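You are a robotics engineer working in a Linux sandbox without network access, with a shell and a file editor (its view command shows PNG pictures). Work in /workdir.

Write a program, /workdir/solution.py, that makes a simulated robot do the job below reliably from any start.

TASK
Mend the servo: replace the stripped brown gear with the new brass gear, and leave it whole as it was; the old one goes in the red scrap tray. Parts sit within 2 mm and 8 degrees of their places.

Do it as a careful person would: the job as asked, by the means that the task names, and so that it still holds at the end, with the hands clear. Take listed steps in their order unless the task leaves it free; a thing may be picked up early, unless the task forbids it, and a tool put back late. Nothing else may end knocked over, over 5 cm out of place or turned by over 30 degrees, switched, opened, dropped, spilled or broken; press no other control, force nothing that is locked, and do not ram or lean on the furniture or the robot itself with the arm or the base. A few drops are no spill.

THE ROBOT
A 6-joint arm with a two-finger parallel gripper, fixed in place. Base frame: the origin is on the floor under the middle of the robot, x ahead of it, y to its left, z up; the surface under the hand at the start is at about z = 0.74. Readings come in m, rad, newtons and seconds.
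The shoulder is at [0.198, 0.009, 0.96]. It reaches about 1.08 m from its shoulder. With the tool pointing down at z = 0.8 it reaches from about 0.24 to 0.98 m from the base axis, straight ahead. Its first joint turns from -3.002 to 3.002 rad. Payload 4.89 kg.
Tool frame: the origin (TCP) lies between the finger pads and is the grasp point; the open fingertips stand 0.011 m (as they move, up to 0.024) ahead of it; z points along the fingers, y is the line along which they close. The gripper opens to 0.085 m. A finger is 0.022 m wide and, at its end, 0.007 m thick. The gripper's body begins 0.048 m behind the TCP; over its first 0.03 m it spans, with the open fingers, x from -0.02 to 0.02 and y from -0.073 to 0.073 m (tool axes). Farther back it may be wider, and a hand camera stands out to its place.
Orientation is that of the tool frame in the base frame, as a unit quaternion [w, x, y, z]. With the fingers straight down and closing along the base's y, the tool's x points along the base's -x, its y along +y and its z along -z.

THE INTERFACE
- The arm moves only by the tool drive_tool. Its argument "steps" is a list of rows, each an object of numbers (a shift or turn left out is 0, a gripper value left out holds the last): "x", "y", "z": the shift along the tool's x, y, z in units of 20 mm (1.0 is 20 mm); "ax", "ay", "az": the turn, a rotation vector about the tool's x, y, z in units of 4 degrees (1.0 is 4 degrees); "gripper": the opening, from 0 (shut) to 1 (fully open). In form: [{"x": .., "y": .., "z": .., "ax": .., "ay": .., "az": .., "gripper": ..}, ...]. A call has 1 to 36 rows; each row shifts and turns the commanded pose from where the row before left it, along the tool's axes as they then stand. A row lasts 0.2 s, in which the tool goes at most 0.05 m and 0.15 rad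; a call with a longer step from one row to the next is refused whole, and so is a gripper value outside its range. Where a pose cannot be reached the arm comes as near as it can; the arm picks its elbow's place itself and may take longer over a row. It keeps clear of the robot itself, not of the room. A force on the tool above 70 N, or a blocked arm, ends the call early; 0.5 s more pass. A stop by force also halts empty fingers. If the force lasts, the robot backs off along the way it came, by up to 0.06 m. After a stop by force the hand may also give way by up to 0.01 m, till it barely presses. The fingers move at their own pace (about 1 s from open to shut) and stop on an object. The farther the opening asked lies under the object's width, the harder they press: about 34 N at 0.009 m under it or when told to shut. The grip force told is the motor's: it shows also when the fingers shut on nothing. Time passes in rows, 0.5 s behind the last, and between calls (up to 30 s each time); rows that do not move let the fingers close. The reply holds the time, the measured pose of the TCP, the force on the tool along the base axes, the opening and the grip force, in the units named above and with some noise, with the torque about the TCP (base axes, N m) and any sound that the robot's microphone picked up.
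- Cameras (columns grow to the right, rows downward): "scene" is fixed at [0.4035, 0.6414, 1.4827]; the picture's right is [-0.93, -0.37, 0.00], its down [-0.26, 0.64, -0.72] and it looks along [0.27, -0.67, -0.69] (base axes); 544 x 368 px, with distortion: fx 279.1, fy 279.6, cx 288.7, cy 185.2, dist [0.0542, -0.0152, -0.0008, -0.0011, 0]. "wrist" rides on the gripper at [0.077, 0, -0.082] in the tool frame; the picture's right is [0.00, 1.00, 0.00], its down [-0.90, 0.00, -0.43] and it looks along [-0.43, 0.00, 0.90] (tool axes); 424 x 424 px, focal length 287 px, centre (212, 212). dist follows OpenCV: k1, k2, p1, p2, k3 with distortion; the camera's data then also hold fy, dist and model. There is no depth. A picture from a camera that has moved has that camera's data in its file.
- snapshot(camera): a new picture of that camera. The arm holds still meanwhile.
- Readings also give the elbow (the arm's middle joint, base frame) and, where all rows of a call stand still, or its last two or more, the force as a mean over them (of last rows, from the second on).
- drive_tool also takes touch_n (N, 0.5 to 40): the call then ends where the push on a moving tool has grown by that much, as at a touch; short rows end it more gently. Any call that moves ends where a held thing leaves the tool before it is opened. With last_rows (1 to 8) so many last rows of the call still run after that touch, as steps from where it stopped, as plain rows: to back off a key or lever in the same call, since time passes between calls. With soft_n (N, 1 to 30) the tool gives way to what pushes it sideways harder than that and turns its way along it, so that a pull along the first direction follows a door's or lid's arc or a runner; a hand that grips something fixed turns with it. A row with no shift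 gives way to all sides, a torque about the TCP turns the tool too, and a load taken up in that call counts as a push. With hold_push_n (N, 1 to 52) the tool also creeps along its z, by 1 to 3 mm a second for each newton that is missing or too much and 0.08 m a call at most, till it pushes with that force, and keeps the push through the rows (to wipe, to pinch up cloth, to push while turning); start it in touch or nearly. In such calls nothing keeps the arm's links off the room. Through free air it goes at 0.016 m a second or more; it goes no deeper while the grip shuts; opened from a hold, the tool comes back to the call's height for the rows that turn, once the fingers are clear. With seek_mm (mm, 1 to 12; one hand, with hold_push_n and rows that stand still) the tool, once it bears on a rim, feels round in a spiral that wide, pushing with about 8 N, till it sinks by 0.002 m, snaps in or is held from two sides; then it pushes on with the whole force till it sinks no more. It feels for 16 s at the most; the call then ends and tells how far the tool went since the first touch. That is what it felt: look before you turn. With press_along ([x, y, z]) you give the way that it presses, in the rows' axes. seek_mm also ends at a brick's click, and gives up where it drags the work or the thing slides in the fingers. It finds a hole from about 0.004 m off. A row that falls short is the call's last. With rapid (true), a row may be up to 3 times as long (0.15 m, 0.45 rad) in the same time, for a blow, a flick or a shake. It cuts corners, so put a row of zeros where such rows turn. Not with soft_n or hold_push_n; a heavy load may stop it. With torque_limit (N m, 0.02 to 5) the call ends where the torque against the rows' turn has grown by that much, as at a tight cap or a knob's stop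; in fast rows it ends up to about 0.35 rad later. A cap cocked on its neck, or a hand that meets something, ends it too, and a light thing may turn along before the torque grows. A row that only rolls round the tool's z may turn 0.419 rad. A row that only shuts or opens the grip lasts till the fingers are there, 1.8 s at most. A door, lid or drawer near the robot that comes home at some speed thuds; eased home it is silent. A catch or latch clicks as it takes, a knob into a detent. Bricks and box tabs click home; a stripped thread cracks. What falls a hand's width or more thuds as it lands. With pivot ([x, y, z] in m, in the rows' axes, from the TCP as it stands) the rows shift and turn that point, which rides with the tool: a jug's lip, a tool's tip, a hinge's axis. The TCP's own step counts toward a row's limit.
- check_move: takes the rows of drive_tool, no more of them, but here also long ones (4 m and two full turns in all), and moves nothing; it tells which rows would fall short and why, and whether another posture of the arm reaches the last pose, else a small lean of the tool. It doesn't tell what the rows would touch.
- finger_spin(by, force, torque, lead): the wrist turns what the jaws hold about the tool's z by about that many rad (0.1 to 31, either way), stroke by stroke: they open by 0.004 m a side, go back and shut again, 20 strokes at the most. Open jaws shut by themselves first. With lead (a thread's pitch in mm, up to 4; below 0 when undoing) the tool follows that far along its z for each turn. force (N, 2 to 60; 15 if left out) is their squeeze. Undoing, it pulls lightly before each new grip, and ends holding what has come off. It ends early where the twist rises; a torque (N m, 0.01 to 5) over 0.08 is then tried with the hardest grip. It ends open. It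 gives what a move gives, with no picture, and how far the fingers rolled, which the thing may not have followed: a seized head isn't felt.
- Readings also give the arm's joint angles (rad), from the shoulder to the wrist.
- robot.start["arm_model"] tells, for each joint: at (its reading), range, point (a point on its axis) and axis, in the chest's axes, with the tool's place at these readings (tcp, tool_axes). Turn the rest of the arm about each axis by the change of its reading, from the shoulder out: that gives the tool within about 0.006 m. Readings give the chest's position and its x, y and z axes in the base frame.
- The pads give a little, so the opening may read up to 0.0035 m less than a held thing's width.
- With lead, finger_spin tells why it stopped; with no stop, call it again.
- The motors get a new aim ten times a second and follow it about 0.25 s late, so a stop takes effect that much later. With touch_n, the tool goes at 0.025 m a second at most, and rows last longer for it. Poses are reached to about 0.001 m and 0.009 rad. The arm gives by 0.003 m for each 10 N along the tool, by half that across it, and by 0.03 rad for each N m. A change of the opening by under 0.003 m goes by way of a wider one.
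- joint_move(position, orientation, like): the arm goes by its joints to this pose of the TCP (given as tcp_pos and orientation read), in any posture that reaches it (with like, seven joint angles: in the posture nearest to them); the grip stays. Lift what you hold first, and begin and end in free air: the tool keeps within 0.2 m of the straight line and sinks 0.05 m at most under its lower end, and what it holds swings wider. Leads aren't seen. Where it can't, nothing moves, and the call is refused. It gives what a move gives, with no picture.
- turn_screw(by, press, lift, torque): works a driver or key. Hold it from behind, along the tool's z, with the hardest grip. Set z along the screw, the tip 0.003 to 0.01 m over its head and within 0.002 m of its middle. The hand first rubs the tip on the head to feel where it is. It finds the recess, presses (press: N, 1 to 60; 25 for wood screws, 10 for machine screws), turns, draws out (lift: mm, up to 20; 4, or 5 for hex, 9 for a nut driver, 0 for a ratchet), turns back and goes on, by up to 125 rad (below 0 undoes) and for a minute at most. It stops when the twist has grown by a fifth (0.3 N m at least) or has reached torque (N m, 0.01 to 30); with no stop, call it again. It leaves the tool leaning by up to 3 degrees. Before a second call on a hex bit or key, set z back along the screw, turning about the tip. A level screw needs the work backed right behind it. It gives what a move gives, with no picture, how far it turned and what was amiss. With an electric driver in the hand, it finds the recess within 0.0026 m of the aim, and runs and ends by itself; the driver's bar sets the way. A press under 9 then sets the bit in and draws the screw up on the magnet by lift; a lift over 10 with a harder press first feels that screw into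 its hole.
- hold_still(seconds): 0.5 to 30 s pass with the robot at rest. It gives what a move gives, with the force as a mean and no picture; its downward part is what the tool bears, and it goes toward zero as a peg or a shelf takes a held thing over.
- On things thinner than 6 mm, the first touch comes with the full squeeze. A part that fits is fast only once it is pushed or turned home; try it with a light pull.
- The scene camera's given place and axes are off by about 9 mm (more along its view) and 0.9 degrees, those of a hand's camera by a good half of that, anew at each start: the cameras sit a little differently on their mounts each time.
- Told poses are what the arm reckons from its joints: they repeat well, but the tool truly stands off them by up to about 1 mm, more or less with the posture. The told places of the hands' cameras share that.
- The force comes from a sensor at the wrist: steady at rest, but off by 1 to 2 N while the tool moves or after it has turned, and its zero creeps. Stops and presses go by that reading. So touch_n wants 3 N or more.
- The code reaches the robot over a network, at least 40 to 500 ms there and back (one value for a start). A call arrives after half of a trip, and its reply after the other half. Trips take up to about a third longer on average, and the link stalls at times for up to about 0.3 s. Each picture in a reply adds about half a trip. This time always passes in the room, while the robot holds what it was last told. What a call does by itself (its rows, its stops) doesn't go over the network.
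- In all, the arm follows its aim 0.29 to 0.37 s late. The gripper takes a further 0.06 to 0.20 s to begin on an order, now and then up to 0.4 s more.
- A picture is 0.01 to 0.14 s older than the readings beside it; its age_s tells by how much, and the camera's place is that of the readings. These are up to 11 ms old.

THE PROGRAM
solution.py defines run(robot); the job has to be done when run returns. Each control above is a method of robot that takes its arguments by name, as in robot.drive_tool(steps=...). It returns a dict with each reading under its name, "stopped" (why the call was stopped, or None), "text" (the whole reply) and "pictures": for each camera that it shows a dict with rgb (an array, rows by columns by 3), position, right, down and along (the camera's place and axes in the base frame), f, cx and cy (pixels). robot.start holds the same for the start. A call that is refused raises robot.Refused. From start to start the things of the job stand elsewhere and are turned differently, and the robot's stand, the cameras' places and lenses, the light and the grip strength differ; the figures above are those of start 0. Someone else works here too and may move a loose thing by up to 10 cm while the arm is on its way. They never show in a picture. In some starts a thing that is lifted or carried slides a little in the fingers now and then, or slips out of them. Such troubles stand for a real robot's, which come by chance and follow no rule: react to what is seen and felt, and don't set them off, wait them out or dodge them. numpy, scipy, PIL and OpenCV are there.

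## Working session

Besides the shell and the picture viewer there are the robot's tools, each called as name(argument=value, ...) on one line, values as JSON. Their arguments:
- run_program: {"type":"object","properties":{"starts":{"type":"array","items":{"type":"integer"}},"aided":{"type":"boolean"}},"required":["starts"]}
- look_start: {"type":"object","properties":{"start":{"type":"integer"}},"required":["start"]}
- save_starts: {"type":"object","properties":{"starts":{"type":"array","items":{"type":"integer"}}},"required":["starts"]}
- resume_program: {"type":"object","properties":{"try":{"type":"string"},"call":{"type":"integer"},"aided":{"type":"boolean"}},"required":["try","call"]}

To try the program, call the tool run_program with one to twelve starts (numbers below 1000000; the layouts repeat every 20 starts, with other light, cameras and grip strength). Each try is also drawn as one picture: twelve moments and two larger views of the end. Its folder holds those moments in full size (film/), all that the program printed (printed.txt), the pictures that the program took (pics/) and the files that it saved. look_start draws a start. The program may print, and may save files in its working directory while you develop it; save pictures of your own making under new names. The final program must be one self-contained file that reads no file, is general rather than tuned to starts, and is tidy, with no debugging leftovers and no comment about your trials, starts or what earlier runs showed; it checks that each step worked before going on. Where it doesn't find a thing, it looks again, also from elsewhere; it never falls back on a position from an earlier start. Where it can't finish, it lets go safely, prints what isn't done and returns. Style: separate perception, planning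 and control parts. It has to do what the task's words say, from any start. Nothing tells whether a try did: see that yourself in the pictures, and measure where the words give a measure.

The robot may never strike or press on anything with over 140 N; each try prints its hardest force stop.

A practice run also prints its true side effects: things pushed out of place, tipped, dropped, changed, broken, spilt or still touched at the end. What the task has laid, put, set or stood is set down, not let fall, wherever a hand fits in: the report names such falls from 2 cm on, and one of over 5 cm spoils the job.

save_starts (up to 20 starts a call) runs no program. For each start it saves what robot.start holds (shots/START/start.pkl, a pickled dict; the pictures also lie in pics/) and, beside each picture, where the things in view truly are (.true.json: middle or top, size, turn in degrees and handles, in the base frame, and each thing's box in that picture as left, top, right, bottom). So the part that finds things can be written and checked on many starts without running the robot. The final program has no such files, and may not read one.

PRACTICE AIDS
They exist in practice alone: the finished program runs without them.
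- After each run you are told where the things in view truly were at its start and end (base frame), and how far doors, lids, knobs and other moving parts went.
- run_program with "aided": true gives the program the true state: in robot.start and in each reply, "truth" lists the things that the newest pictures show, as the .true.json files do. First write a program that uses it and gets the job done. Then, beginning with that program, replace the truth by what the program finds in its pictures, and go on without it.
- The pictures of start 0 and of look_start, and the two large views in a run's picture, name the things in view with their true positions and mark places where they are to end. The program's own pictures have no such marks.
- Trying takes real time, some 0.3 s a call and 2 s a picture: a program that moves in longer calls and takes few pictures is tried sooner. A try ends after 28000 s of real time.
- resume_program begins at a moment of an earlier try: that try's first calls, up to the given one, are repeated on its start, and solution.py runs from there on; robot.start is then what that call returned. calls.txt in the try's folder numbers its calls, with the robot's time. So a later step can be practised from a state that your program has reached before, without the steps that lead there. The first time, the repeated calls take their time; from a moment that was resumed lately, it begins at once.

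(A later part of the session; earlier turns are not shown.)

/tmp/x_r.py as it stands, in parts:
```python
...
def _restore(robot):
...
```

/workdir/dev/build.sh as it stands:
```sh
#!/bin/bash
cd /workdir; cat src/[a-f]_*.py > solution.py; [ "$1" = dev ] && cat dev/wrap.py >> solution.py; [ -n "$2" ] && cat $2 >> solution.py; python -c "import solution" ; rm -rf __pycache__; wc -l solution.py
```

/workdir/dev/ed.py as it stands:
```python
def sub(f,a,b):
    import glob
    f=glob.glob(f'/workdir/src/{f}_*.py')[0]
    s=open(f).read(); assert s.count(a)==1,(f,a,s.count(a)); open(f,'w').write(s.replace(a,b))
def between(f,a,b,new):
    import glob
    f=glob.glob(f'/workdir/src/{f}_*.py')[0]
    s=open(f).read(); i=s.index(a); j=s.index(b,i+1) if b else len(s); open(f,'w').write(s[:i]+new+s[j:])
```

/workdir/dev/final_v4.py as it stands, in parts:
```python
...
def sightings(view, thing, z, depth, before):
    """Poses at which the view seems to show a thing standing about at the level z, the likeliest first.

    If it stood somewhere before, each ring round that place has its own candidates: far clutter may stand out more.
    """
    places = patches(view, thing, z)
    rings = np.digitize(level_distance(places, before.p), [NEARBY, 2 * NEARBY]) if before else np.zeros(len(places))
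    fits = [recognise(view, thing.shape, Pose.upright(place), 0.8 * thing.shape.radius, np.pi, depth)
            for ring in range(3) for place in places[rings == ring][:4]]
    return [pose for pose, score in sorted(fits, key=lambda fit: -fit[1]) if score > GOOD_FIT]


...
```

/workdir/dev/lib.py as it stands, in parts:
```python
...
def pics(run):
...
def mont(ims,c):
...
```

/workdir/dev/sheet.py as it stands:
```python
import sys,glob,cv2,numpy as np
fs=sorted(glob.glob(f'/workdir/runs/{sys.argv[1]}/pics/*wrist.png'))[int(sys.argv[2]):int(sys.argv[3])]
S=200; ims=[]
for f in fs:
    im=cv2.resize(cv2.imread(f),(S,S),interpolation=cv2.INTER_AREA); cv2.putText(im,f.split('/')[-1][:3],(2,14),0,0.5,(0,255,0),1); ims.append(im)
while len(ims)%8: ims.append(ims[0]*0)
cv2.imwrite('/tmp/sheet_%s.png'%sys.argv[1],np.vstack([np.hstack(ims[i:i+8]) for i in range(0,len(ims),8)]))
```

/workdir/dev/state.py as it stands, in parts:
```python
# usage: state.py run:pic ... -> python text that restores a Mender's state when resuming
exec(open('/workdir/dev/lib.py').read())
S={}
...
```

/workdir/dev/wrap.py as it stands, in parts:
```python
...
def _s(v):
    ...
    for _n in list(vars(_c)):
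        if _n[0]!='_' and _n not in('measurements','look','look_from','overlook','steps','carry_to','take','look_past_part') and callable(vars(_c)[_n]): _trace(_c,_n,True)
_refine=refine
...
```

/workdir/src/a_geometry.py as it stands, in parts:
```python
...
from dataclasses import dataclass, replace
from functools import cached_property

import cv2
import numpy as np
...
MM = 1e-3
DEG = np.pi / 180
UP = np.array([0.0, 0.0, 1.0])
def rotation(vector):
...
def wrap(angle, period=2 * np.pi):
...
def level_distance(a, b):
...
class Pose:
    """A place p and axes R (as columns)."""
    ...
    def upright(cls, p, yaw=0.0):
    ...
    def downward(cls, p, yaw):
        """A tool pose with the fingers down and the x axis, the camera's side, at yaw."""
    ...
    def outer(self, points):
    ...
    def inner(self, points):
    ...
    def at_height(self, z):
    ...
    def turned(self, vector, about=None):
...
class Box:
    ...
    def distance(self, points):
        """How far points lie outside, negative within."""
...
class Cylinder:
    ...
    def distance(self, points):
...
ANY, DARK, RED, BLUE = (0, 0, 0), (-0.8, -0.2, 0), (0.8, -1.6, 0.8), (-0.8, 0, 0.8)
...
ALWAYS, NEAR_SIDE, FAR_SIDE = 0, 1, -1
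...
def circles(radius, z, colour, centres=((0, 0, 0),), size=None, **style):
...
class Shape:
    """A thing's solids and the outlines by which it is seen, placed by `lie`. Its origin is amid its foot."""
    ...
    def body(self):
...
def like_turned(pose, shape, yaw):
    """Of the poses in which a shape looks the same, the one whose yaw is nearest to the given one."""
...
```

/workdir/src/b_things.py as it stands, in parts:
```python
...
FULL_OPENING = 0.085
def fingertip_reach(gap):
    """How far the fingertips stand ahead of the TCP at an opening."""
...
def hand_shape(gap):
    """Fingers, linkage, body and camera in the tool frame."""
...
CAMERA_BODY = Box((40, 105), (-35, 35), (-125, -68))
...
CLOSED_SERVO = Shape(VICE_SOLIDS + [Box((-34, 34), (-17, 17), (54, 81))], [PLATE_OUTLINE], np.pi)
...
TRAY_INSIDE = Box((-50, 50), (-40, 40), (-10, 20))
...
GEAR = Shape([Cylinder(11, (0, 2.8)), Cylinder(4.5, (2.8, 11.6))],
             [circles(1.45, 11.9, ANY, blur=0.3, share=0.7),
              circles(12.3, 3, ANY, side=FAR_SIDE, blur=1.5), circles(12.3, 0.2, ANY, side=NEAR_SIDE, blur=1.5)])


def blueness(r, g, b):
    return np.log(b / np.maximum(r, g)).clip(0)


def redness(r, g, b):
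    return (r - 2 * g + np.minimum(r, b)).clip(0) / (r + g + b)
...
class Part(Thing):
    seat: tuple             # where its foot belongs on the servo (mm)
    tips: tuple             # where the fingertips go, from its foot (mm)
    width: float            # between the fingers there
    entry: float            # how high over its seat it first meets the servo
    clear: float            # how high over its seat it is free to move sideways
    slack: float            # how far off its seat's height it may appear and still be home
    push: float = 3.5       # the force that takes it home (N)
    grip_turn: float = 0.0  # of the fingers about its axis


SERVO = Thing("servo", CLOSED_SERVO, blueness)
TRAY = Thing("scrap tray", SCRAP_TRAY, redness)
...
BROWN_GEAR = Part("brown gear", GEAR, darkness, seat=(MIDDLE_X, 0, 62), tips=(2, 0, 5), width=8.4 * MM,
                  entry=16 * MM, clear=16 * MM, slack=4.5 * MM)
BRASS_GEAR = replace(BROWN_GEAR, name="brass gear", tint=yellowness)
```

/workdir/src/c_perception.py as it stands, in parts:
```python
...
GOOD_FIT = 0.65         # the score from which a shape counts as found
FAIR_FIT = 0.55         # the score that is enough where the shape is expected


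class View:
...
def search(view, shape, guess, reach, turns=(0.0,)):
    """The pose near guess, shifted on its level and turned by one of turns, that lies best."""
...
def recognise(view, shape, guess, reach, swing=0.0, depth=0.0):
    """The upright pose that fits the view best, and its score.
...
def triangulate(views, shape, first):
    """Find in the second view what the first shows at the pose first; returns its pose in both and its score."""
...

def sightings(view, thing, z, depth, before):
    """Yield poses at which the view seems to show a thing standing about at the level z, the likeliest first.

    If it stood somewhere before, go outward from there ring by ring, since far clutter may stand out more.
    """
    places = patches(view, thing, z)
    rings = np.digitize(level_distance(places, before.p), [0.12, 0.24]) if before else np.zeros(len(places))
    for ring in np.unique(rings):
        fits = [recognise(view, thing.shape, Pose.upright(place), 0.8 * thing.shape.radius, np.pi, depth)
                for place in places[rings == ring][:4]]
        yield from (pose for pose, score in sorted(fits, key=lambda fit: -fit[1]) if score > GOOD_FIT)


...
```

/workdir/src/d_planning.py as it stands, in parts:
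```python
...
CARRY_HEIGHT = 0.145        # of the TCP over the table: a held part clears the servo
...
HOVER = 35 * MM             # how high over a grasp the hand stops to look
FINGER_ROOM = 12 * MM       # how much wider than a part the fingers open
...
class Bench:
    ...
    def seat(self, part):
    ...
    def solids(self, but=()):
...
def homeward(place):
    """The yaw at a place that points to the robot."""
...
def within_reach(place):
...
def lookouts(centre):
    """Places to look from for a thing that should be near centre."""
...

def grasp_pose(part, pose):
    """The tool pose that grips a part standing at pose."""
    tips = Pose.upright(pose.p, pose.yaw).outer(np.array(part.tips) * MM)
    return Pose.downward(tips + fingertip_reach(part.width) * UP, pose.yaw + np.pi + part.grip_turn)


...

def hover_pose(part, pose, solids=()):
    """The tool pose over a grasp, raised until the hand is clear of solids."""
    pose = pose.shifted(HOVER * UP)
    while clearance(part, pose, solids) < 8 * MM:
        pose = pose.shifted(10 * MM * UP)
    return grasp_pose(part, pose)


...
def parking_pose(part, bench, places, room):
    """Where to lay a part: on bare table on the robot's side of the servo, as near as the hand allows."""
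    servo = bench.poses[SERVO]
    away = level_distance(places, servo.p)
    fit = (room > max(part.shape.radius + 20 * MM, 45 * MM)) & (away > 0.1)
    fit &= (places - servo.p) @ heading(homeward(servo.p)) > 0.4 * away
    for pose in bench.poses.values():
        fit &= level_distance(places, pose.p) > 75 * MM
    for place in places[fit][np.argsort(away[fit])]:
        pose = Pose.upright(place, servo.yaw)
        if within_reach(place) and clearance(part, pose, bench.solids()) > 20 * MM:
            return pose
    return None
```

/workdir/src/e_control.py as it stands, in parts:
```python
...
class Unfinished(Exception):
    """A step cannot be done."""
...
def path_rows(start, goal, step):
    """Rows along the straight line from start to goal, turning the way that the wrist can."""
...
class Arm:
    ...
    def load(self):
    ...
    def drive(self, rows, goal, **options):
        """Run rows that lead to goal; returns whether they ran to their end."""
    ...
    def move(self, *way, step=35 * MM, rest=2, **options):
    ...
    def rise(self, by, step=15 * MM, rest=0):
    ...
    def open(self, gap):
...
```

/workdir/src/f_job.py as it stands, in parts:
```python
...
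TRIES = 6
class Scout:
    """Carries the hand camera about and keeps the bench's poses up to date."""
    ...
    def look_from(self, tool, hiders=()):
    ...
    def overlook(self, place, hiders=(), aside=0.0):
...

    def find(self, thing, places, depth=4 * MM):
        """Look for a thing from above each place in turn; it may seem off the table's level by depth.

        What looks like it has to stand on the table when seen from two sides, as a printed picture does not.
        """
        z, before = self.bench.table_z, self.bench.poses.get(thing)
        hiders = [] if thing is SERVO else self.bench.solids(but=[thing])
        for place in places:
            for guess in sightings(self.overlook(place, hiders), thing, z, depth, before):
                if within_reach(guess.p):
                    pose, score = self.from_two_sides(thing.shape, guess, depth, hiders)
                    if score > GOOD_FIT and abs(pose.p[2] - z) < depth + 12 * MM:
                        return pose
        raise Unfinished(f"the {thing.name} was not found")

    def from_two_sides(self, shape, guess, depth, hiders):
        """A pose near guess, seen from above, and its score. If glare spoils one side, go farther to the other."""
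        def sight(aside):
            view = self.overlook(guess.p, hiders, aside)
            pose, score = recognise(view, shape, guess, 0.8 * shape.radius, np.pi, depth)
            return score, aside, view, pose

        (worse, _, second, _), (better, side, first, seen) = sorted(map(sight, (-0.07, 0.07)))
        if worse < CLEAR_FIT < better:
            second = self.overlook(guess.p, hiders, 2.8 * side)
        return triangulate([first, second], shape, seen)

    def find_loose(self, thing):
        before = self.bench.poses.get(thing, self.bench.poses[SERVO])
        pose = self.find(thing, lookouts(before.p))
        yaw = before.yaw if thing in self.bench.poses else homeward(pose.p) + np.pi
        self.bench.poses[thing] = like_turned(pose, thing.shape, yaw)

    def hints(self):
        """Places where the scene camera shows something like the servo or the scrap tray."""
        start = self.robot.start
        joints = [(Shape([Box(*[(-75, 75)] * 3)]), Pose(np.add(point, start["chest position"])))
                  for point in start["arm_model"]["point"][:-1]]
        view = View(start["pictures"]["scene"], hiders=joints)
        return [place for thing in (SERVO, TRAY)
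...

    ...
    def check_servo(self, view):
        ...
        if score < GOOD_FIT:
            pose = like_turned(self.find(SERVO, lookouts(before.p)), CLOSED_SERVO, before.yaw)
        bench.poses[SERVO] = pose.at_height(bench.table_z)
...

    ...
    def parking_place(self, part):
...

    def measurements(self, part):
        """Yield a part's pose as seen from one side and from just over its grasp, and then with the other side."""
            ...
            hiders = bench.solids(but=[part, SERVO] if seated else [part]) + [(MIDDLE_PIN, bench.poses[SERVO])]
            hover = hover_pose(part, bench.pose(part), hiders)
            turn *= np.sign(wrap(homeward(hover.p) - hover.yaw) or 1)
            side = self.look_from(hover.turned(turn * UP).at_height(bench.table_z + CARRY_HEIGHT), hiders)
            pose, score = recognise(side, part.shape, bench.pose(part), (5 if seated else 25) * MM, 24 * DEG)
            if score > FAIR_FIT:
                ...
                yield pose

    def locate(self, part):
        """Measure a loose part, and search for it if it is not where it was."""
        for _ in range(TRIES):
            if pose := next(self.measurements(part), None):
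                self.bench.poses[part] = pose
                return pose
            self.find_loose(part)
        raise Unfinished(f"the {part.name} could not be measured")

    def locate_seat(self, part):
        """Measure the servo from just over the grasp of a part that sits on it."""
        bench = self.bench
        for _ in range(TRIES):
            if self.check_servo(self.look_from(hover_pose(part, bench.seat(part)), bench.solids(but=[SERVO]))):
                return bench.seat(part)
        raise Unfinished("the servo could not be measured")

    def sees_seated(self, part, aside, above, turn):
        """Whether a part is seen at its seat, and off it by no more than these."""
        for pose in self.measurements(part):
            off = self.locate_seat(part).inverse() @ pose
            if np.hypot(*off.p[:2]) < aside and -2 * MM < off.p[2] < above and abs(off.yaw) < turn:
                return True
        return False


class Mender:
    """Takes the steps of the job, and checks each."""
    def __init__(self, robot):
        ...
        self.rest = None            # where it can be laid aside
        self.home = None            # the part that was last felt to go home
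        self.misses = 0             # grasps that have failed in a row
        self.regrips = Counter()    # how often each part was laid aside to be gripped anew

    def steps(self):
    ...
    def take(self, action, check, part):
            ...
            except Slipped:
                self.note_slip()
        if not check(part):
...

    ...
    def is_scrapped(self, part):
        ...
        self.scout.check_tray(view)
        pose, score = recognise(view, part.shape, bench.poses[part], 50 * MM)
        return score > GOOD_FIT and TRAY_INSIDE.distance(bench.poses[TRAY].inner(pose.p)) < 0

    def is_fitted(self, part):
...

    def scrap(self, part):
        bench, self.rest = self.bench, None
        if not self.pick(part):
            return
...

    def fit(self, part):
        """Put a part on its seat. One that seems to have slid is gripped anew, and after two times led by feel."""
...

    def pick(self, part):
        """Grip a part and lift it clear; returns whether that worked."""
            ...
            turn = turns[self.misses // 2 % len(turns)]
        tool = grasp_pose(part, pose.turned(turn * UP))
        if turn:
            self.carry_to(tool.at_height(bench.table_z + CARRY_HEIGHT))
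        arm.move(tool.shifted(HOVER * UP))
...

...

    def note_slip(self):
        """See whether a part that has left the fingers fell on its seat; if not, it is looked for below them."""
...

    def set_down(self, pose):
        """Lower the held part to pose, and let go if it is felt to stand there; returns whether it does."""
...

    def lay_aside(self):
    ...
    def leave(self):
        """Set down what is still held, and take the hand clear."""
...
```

```bash
cd /workdir; cat > /tmp/e1.py <<'E'
exec(open('/workdir/dev/ed.py').read())
sub('a','from functools import cached_property\n','from functools import cached_property\nfrom itertools import chain\n')
sub('b','''side=NEAR_SIDE, blur=1.5)])


def blueness''','''side=NEAR_SIDE, blur=1.5)])
GEAR_BACK = [circles(1.45, 0, ANY, blur=0.3, share=0.7),
             circles(12.3, 0, ANY, side=FAR_SIDE, blur=1.5), circles(12.3, 2.8, ANY, side=NEAR_SIDE, blur=1.5)]
GEAR_ON_PINION = Shape(GEAR.solids, GEAR_BACK, 0.0, Pose(12 * MM * UP, rotation([0, 180 * DEG, 0])))
GEAR_ON_RIM = Shape(GEAR.solids, GEAR_BACK, 2 * np.pi, Pose(11.35 * MM * UP, rotation([0, 130 * DEG, 0])))


def blueness''')
sub('b','''    grip_turn: float = 0.0  # of the fingers about its axis
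''','''    grip_turn: float = 0.0  # of the fingers about its axis
    leans: tuple = ()       # of the hand before and after turning it over, if it has tumbled
''')
sub('b','''BRASS_GEAR = replace(BROWN_GEAR, name="brass gear", tint=yellowness)
''','''BRASS_GEAR = replace(BROWN_GEAR, name="brass gear", tint=yellowness)


def lies(part):
    """A part on its foot and, for a small gear, as it may lie after a fall, to be gripped across its disc."""
    return [part] + [replace(part, shape=shape, tips=(-5, 0, 5.3), width=23 * MM, leans=(45 * DEG, -25 * DEG))
                     for shape in (GEAR_ON_RIM, GEAR_ON_PINION) if part.shape is GEAR]
''')
sub('c','''FAIR_FIT = 0.55         # the score that is enough where the shape is expected
''','''FAIR_FIT = 0.55         # the score that is enough where the shape is expected
NEARBY = 0.12           # how far from its last place a thing is still expected
''')
sub('c','''def sightings(view''','''def is_convincing(pose, score, before):
    return score > (FAIR_FIT if before and level_distance(pose.p, before.p) < NEARBY else GOOD_FIT)


def sightings(view''')
sub('c','[0.12, 0.24]','[NEARBY, 2 * NEARBY]')
sub('c','''        yield from (pose for pose, score in sorted(fits, key=lambda fit: -fit[1]) if score > GOOD_FIT)
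''','''        fits.sort(key=lambda fit: -fit[1])
        yield from (pose for pose, score in fits if is_convincing(pose, score, before))
''')
between('d','def grasp_pose','def hover_pose','''def tipped(part, pose, lean):
    """A part's pose after a turn about its middle and about the line along which the fingers close."""
    return pose.turned(lean * pose.R[:, 1], pose.outer(part.shape.middle))


def grasp_pose(part, pose, lean=0.0):
    """The tool pose that grips a part standing at pose."""
    tcp = np.array(part.tips) * MM + fingertip_reach(part.width) * UP
    return tipped(part, Pose.upright(pose.p, pose.yaw), lean) @ Pose.downward(tcp, np.pi + part.grip_turn)


def clearance(part, pose, solids, lean=0.0):
    """How far the open hand stays from solids when it is about to grip a part at pose."""
    hand = Shape(hand_shape(part.width + FINGER_ROOM).solids + [CAMERA_BODY])
    tool = grasp_pose(part, pose, lean)
    return min((hand.distance(tool.inner(at.outer(shape.body()))).min() for shape, at in solids), default=np.inf)


''')
sub('d','''        pose = Pose.upright(place, servo.yaw)
        if within_reach(place) and clearance(part, pose, bench.solids()) > 20 * MM:
''','''        pose = Pose.upright(place, homeward(place) + np.pi / 2 if part.leans else servo.yaw)
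        gaps = (clearance(part, pose, bench.solids(), lean) for lean in (0, *part.leans))
        if within_reach(place) and min(gaps) > 20 * MM:
''')
between('f','    def find(self','    def from_two_sides','''    def candidates(self, things, places, depth=4 * MM):
        """Look from above each place in turn, and yield where the first of things seems to be, in the shape of any.

        It may seem off the table's level by depth, but not far more from two sides, as a printed picture does.
        """
        z, before = self.bench.table_z, self.bench.poses.get(things[0])
        hiders = [] if SERVO in things else self.bench.solids(but=things)
        for place in places:
            view = self.overlook(place, hiders)
            for thing in things:
                for guess in sightings(view, thing, z, depth, before):
                    if within_reach(guess.p):
                        pose, score = self.from_two_sides(thing.shape, guess, depth, hiders)
                        if is_convincing(pose, score, before) and abs(pose.p[2] - z) < depth + 12 * MM:
                            yield like_turned(pose, thing.shape, before.yaw if before else homeward(pose.p) + np.pi)

    def find(self, thing, places, depth=4 * MM):
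        if pose := next(self.candidates([thing], places, depth), None):
            return pose
        raise Unfinished(f"the {thing.name} was not found")

''')
between('f','    def find_loose','    def hints','''    def find_loose(self, thing):
        poses = self.bench.poses
        poses[thing] = self.find(thing, lookouts(poses.get(thing, poses[SERVO]).p))

''')
sub('f','pose = like_turned(self.find(SERVO, lookouts(before.p)), CLOSED_SERVO, before.yaw)','pose = self.find(SERVO, lookouts(before.p))')
sub('f','def measurements(self, part):','def measurements(self, part, guess):')
sub('f','hover = hover_pose(part, bench.pose(part), hiders)','hover = hover_pose(part, guess, hiders)')
sub('f','recognise(side, part.shape, bench.pose(part), ','recognise(side, part.shape, guess, ')
sub('f','for pose in self.measurements(part):','for pose in self.measurements(part, self.bench.seat(part)):')
between('f','    def locate(self','    def locate_seat','''    def locate(self, part):
        """Measure a loose part, and search for it if it is not where it was."""
        before = self.bench.poses[part]
        for guess in chain([before], self.candidates([part], 2 * lookouts(before.p))):
            if pose := next(self.measurements(part, guess), None):
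                self.bench.poses[part] = pose
                return pose
        raise Unfinished(f"the {part.name} was not found")

    def find_fallen(self, part):
        """Search for a fallen part; returns the one of its lies that fits best from close by, and its pose."""
        bench, ways = self.bench, lies(part)
        before, hiders = bench.poses[part], bench.solids(but=[part])
        for guess in self.candidates(ways, 2 * lookouts(before.p)):
            tool = Pose.downward(guess.p, homeward(guess.p)).at_height(bench.table_z + CARRY_HEIGHT)
            views = [self.look_from(tool.turned(turn * DEG * UP), hiders) for turn in (-50, 50)]
            fits = {}
            for lie in ways:
                first, _ = recognise(views[0], lie.shape, guess, 12 * MM, np.pi, 4 * MM)
                fits[lie] = triangulate(views, lie.shape, first)
            lie = max(ways, key=lambda way: fits[way][1])
            pose, score = fits[lie]
            if score > GOOD_FIT:
                return lie, like_turned(pose, lie.shape, before.yaw)
        raise Unfinished(f"the {part.name} was not found")

''')
sub('f','''        self.home = None            # the part that was last felt to go home
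''','''        self.home = None            # the part that was last felt to go home
        self.fallen = None          # a part that has slipped and may not be on its foot
''')
sub('f','self.note_slip()','self.note_slip(part)')
sub('f','''        pose, score = recognise(view, part.shape, bench.poses[part], 50 * MM)
        return score > GOOD_FIT and TRAY_INSIDE.distance(bench.poses[TRAY].inner(pose.p)) < 0
''','''        fits = (recognise(view, lie.shape, bench.poses[part], 50 * MM, np.pi) for lie in lies(part))
        return any(score > GOOD_FIT and TRAY_INSIDE.distance(bench.poses[TRAY].inner(pose.p)) < 0
                   for pose, score in fits)
''')
sub('f','''    def scrap(self, part):
        bench, self.rest''','''    def scrap(self, part):
        self.stand_up(part)
        bench, self.rest''')
sub('f','''        self.home = None
        if not self.pick(part):
''','''        self.home = None
        self.stand_up(part)
        if not self.pick(part):
''')
sub('f','def pick(self, part):','def pick(self, part, lean=0.0):')
sub('f','''        tool = grasp_pose(part, pose.turned(turn * UP))
        if turn:
''','''        tool = grasp_pose(part, pose.turned(turn * UP), lean)
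        if turn or lean:
''')
between('f','    def note_slip','    def set_down','''    def note_slip(self, part):
        """See whether a part that has left the fingers fell on its seat; if not, it is looked for below them."""
        bench, last, self.held = self.bench, self.arm.pose @ self.grip, None
        self.arm.rise(HOVER)
        self.arm.open(part.width + FINGER_ROOM)
        bench.seated.add(part)
        if not self.scout.sees_seated(part, aside=3 * MM, above=part.entry + 3 * MM, turn=np.pi):
            bench.seated.remove(part)
            bench.poses[part] = Pose.upright([*last.p[:2], bench.table_z], last.yaw)
            self.fallen = part if len(lies(part)) > 1 else None

    def stand_up(self, part):
        """Turn a part that has tumbled back on its foot, at a place where the hand has room to lean."""
        poses, place = self.bench.poses, None
        for _ in range(TRIES):
            if part is not self.fallen:
                return
            lie, pose = self.scout.find_fallen(part)
            del poses[part]
            poses[lie] = pose
            if lie is part:
                self.fallen = None
                return
            place = place or self.scout.parking_place(lie)
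            there = level_distance(pose.p, place.p) < 20 * MM and abs(wrap(pose.yaw - place.yaw)) < 20 * DEG
            before, after = lie.leans if there else (0, 0)
            if self.pick(lie, before):
                pose, self.rest = place, tipped(lie, place, after - before)
                self.lay_aside()
            del poses[lie]
            poses[part] = pose
        raise Unfinished(f"the {part.name} could not be stood up")

''')
E
python /tmp/e1.py; awk 'length>120' src/*.py
sed -i "s/if _n\[0\]!='_' and _n not in('measurements',/if _n[0]!='_' and _n not in('measurements','candidates',/" dev/wrap.py
python dev/state.py 046_start810210:43 046_start821231:53 > /tmp/state.py
cat /tmp/state.py > /tmp/x_r.py; cat >> /tmp/x_r.py <<'E'
def _run(robot):
    m,part=_restore(robot); m.fallen=part
    ff=Scout.find_fallen
    def ff2(s,p):
        r=ff(s,p); t=[t for t in _T.values() if part.name.split()[0] in t['name']][0]; print(_s(r[0].shape),_s(r[1]),t['centre'],t['tilt'],len(_pics)); return r
    Scout.find_fallen=ff2
    m.stand_up(part); m.leave()
E
dev/build.sh dev /tmp/x_r.py
```

```text
1423 solution.py
```

resume_program(try="046_start821231", call=193, aided=true)

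```text
start 821231: the program ran to its end; ended at 546 s after 92 calls; force stops 0; side effects: none; picture: runs/051_start821231/film.png
truly, at the start (base frame, m): servo in its vice middle [0.534, -0.283, 0.779], turned -48.0 degrees; new brass gear middle [0.665, -0.228, 0.746], turned 177.0 degrees; grey output gear middle [0.523, -0.271, 0.819], turned -48.0 degrees; black gear cover middle [0.534, -0.283, 0.808], turned -48.0 degrees; red servo wheel middle [0.523, -0.271, 0.829], turned -48.0 degrees; scrap tray top [0.603, -0.067, 0.744], turned -84.0 degrees; red scrap tray middle [0.603, -0.067, 0.755], turned -84.0 degrees; servo leaflet middle [0.85, -0.268, 0.873], turned -93.0 degrees
truly, at the end (base frame, m): servo in its vice middle [0.534, -0.283, 0.779], turned -48.0 degrees; white first gear middle [0.534, -0.284, 0.798], turned -48.0 degrees; silver second gear middle [0.523, -0.271, 0.803], turned -48.0 degrees; new brass gear middle [0.393, -0.172, 0.746], turned 48.0 degrees; grey output gear middle [0.52, -0.157, 0.752], turned -45.0 degrees; ball bearing middle [0.519, -0.158, 0.748], turned -45.0 degrees; black gear cover middle [0.43, -0.337, 0.754], turned -48.0 degrees; red servo wheel middle [0.461, -0.208, 0.745], turned -48.0 degrees; stripped brown gear middle [0.604, -0.067, 0.75], turned -6.0 degrees; scrap tray top [0.604, -0.067, 0.744], turned -84.0 degrees; red scrap tray middle [0.604, -0.067, 0.755], turned -84.0 degrees
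GEAR_ON_RIM [655.62 -299.57 739.54]@99.1/0.0 [0.655, -0.295, 0.747] 131 12
GEAR_ON_RIM [390.34 -177.31 739.45]@-115.6/0.0 [0.388, -0.181, 0.747] 131 20
GEAR [393.23 -172.05 740.86]@-114.4/0.0 [0.393, -0.172, 0.746] 0 27
TRUTH ['wheel[-88.6 -4.1 -84.0]@-0/0', 'cover[-29.5 -113.4 -54.0]@-0/0', 'output[-87.0 73.9 -67.0]@3/0', 'brass[-177.7 -30.5 -62.0]@96/0', 'bearing[-86.9 72.5 -67.0]@3/0']; 27 pics cpu 18;
```

resume_program(try="046_start810210", call=159, aided=true)

```text
start 810210: the program ran to its end; ended at 349 s after 29 calls; force stops 0; side effects: none; picture: runs/052_start810210/film.png
truly, at the start (base frame, m): servo in its vice middle [0.372, 0.566, 0.779], turned -41.0 degrees; new brass gear middle [0.533, 0.416, 0.746], turned -163.0 degrees; black gear cover middle [0.372, 0.566, 0.808], turned -41.0 degrees; red servo wheel middle [0.36, 0.577, 0.829], turned -41.0 degrees; scrap tray top [0.152, 0.566, 0.744], turned 16.0 degrees; white servo tray middle [0.638, 0.57, 0.749], turned 0.0 degrees
truly, at the end (base frame, m): servo in its vice middle [0.372, 0.566, 0.779], turned -41.0 degrees; white first gear middle [0.372, 0.565, 0.798], turned -41.0 degrees; silver second gear middle [0.36, 0.577, 0.803], turned -41.0 degrees; grey output gear middle [0.265, 0.519, 0.752], turned -46.0 degrees; ball bearing middle [0.265, 0.519, 0.748], turned -46.0 degrees; black gear cover middle [0.396, 0.439, 0.754], turned -41.0 degrees; red servo wheel middle [0.315, 0.459, 0.745], turned -41.0 degrees; stripped brown gear middle [0.286, 0.542, 0.746], turned -19.0 degrees; scrap tray top [0.152, 0.566, 0.744], turned 16.0 degrees; red scrap tray middle [0.152, 0.566, 0.755], turned 16.0 degrees; servo leaflet middle [0.315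, 0.819, 0.873], turned 1.0 degrees; white servo tray middle [0.638, 0.57, 0.749], turned 0.0 degrees
GEAR_ON_PINION [271.28 583.75 739.70]@62.0/0.0 [0.271, 0.584, 0.746] 180 5
TRUTH ['wheel[43.2 -118.1 -84.0]@-0/0', 'cover[101.4 -80.1 -54.0]@-0/0', 'output[-33.9 -105.7 -67.0]@-5/0', 'brass[219.0 -7.6 -62.0]@-122/0', 'bearing[-33.9 -105.7 -67.0]@-5/0', 'brown']; 8 pics cpu 2; stopped in row 4: the held thing left the tool;            ~~~~~~~~~~~~~~~^^^^^^^^^^^^^^^^^^^^^^^^^^^^^^^^^^^^^^^^^
  File "solution.py", line 812, in travel
    self.move(drawn_in(self.aim.at_height(height)), step=25 * MM, rest=0)
    ~~~~~~~~~^^^^^^^^^^^^^^^^^^^^^^^^^^^^^^^^^^^^^^^^^^^^^^^^^^^^^^^^^^^^
  File "solution.py", line 802, in move
    return self.drive(rows + [{}] * rest, way[-1], **options)
           ~~~~~~~~~~^^^^^^^^^^^^^^^^^^^^^^^^^^^^^^^^^^^^^^^^
  File "solution.py", line 797, in drive
    raise Slipped
<run_path>.Slipped
```

```bash
cd /workdir; grep -A14 "= trim" runs/052_start810210/log.txt | cut -c1-170 | head -24; echo; grep -A30 "= trim" runs/051_start821231/log.txt | cut -c1-150 | tail -32; python dev/sheet.py 051_start821231 1 28
```

```text
    = trim [0.4 0.3 -0.2] -> [0.2 -0.1 0.1] in 3
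      343.1 n11t [266.5 582.3 768.6]@-162.8/0.4 F[-0.2 -0.3 0.2] g34.7  
    = lower(0.7684) -> True
      345.1 n3 [266.5 582.4 768.7]@-162.8/0.4 F[-0.1 -0.1 0.4] g22.8  
    = grip(0.0230) -> True
    347.2 n7 [266.6 582.8 787.2]@-162.8/0.4 F[-0.6 0.5 -0.1] g22.8   |brown [271 584 765]@62.0/180
  = pick(brown gear, 0) -> True
  > lay_aside()
    > set_down([275.11 389.01 740.20]@-35.3/0.0)
      349.1 n4 [266.7 582.5 884.3]@-162.8/0.4 F[-0.6 0.3 -0.2] g0.0 stopped in row 4: the held thing left the tool  |brown [286 542 746]@-19.0/0
      ! set_down([275.11 389.01 740.20]@-35.3/0.0) Slipped()
    ! lay_aside() Slipped()
  ! stand_up(brown gear) Slipped()
Traceback (most recent call last):
  File "solution.py", line 1394, in run

--
    = trim [-0.2 -0.5 -0.0] -> [-0.2 -0.3 0.2] in 1
      497.5 n11t [385.6 -186.3 767.5]@64.4/45.1 F[-0.0 -0.2 0.3] g34.9  
    = lower(0.7668) -> True
      499.3 n3 [385.7 -186.3 767.5]@64.4/45.1 F[0.1 -0.2 0.3] g23.0  
    = grip(0.0230) -> True
    501.5 n7 [385.8 -186.2 786.2]@64.4/45.1 F[-0.4 0.0 -1.0] g23.0   |brass [388 -181 766]@-93.0/131
  = pick(brass gear, 0.7854) -> True
  > lay_aside()
    > set_down([386.19 -186.47 747.05]@-114.4/70.0)
      503.1 n4 [385.2 -185.4 885.4]@64.4/45.1 F[-0.2 0.0 -1.0] g23.0   |brass [388 -180 865]@-93.0/131
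      507.3 n17 [395.3 -165.3 801.5]@65.5/24.9 F[2.0 1.0 2.3] g23.0   |brass [388 -181 789]@34.0/61
        509.9 n9t [395.5 -164.9 776.9]@65.5/24.9 F[-0.1 0.0 0.0] g23.0   |brass [388 -181 765]@34.0/61
      = lower(0.7762) -> True
        513.8 n26t [395.5 -165.0 766.4]@65.6/24.9 F[0.2 0.2 0.1] g23.0 stopped in row 16: TOUCH  |brass [388 -181 754]@34.0/61
        515.1 n3 [396.2 -165.6 766.4]@65.5/24.9 F[0.4 0.8 2.9] g23.0  
        516.1 n1 [395.4 -166.0 766.3]@65.6/24.9 F[0.0 -0.1 0.3] g23.0  
      = press(0.7562, 2) -> 0.7664
      > let_go()
        517.7 n2 [395.5 -166.0 766.3]@65.6/24.9 F[0.1 -0.0 -0.2] g34.9   |brass [393 -172 746]@48.0/0
        519.5 n5 [395.3 -165.2 801.4]@65.6/24.9 F[0.2 0.1 -0.5] g34.9  
      = let_go() -> None
    = set_down([386.19 -186.47 747.05]@-114.4/70.0) -> True
  = lay_aside() -> None
  > find_fallen(brass gear)
    522.7 n12 [395.0 -165.9 1080.0]@65.5/24.9 F[0.1 -0.2 -0.4] g34.9  
    527.0 n18 [389.2 -178.7 1079.1]@155.6/0.2 F[-0.9 -0.1 1.0] g34.9  
    pic 22
    = recognise(view22, GEAR, [386.54 -173.57 740.10]@0.0/0.0, 0.0098, 3.1416, 0.0040) -> ([393.89 -172.43 741.16]@0.0/0.0, 0.7715)
    = recognise(view22, GEAR, [483.73 -177.90 740.10]@0.0/0.0, 0.0098, 3.1416, 0.0040) -> ([506.57 -167.20 741.02]@0.0/0.0, 0.2112)
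    = recognise(view22, GEAR, [483.10 -139.98 740.10]@0.0/0.0, 0.0098, 3.1416, 0.0040) -> ([501.37 -145.03 740.88]@0.0/0.0, 0.2156)
    = recognise(view22, GEAR, [436.46 -73.45 740.10]@0.0/0.0, 0.0098, 3.1416, 0.0040) -> ([440.27 -69.60 740.17]@0.0/0.0, 0.0832)
```

View /workdir/runs/051_start821231/film.png

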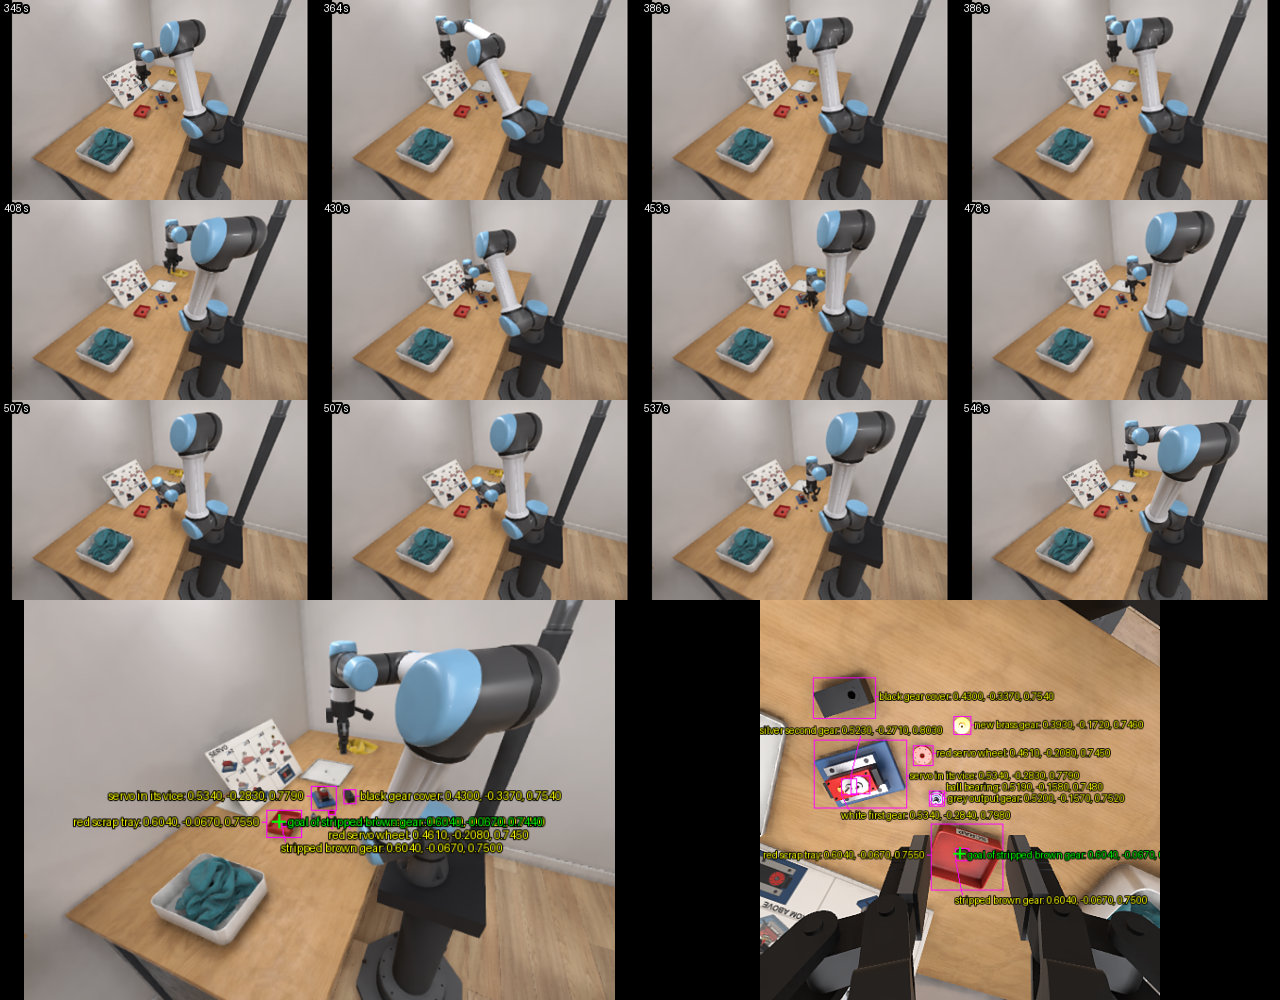

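```bash
cd /workdir; python - <<'E'
import json,glob,numpy as np
for s in range(20):
    T={}
    for f in glob.glob(f'shots/{s}/**/*.true.json',recursive=True):
        d=json.load(open(f)); d=d if isinstance(d,list) else d.get('things',d)
        for t in d: T[t['name']]=t
    v=[t for n,t in T.items() if 'vice' in n]
    if not v: print(s,list(T)); continue
    c=np.array(v[0]['centre'])
    print(s,c[:2],[(n,round(float(np.linalg.norm(np.array(t['centre'])[:2]-c[:2])),2),t['size'][2]) for n,t in T.items() if 'centre' in t and not any(k in n for k in('gear','vice','wheel','bearing','scrap'))])
E
```

```text
0 [ 0.589 -0.279] []
1 [ 0.647 -0.359] [('white servo tray', 0.26, 0.018)]Traceback (most recent call last):
  File "<stdin>", line 10, in <module>
KeyError: 'size'
```

```bash
cd /workdir; cat > /tmp/park.py <<'E'
exec(open('/workdir/dev/lib.py').read())
ims=[]; seen=set()
for r in sorted(glob.glob('/workdir/runs/04[23]_*')):
    run=r.split('/')[-1]; k=int(run.split('start')[1])%20
    if k in seen: continue
    seen.add(k)
    p=[p for p in pics(run) if p['tag'] in('overlook','parking_place')]
    L=open(r+'/log.txt').read(); i=int(re.search(r'> parking_place.*?pic (\d+)',L,re.S)[1])
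    im=cv2.resize(cv2.imread(pics(run)[i]['file']),(250,250),interpolation=cv2.INTER_AREA); cv2.putText(im,str(k),(2,14),0,.5,(0,255,0)); ims.append(im)
mont(ims,5)
E
python /tmp/park.py
```

```text
(no output)
```

View /workdir/dev/v.png

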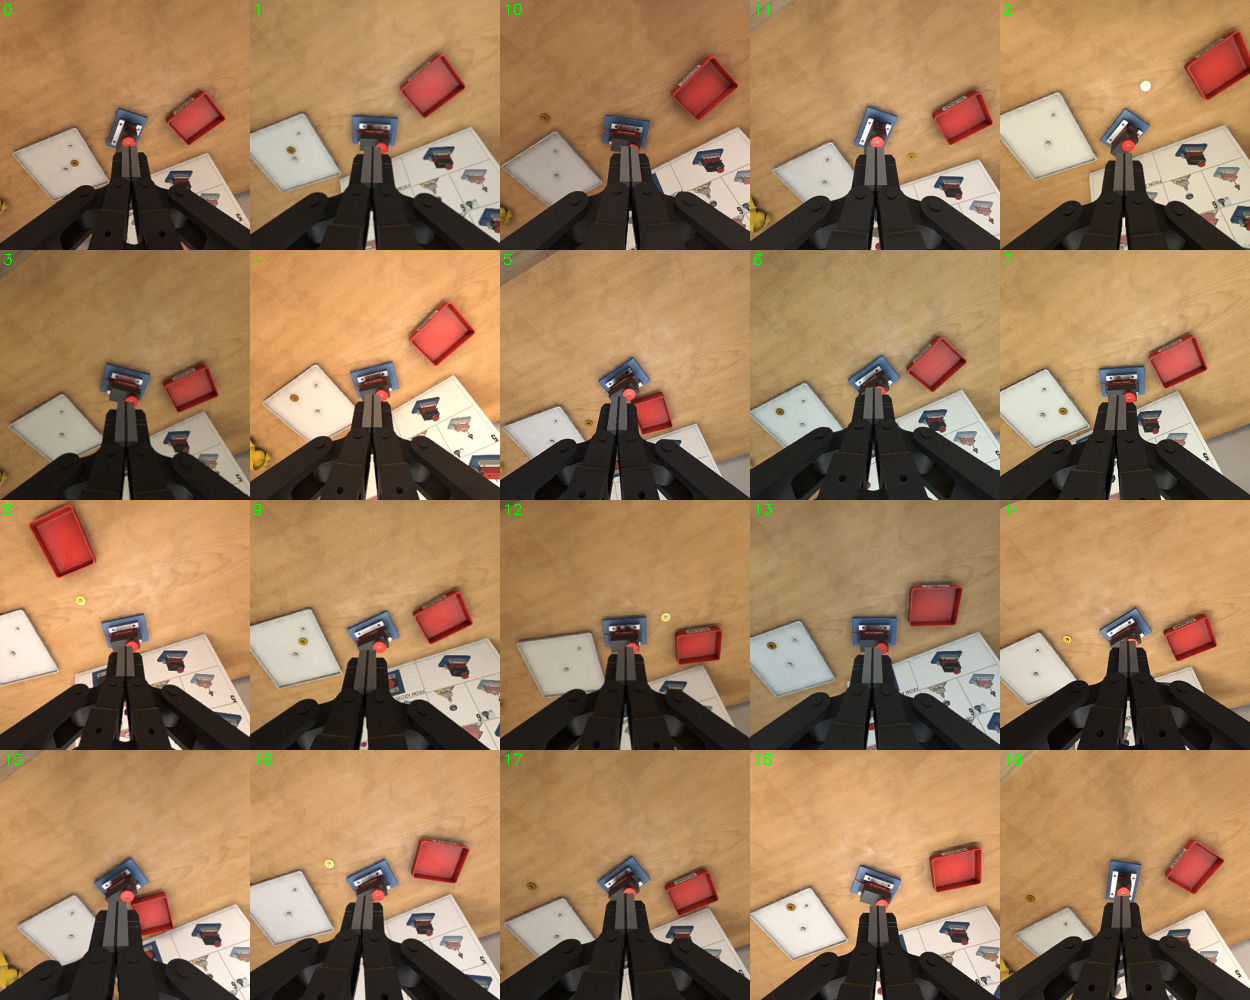

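```bash
cd /workdir; cat > /tmp/x_tumble.py <<'E'

# whole job; both small gears are let go on their way until one landing was overturned (3 times at most)
_rng=np.random.default_rng()
_pick=Mender.pick; _drops=Counter()
def _tr(part): return [t for t in _T.values() if part.name.split()[0] in t['name']][0]
def _pick2(self,part,*a):
    b,arm=self.bench,self.arm
    r=_pick(self,part,*a)
    if r and part in (BROWN_GEAR,BRASS_GEAR) and _drops[part]<3:
        _drops[part]+=1
        arm.move(arm.aim.at_height(b.table_z+CARRY_HEIGHT),step=25*MM,rest=0)
        to=b.poses[TRAY if part is BROWN_GEAR else SERVO].p
        goal=Pose(to,arm.aim.R).at_height(arm.aim.p[2])
        rows=path_rows(arm.aim,goal,35*MM)
        k=int(_rng.integers(0,max(1,len(rows)-3)))
        rows[k]=dict(rows[k],gripper=(part.width+8*MM)/FULL_OPENING)
        arm.holding=False; arm.drive(rows+[{}]*2,goal); arm.open(0); arm.holding=True
        t=_tr(part)
        if t['tilt']>90: _drops[part]=3
        _notes.append(f"DROP {part.name[:5]} {t['tilt']} z{t['centre'][2]}")
        arm.rise(0.001)
    return r
Mender.pick=_pick2
_ff=Scout.find_fallen
def _ff2(s,p):
    r=_ff(s,p); t=_tr(p); _notes.append(f"{_s(r[0].shape)[-3:]}={t['tilt']}"); return r
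Scout.find_fallen=_ff2
_STEPS=(); _WATCH=('pick','insert','lower','press','set_down')
E
dev/build.sh dev /tmp/x_tumble.py
```

```text
1435 solution.py
```

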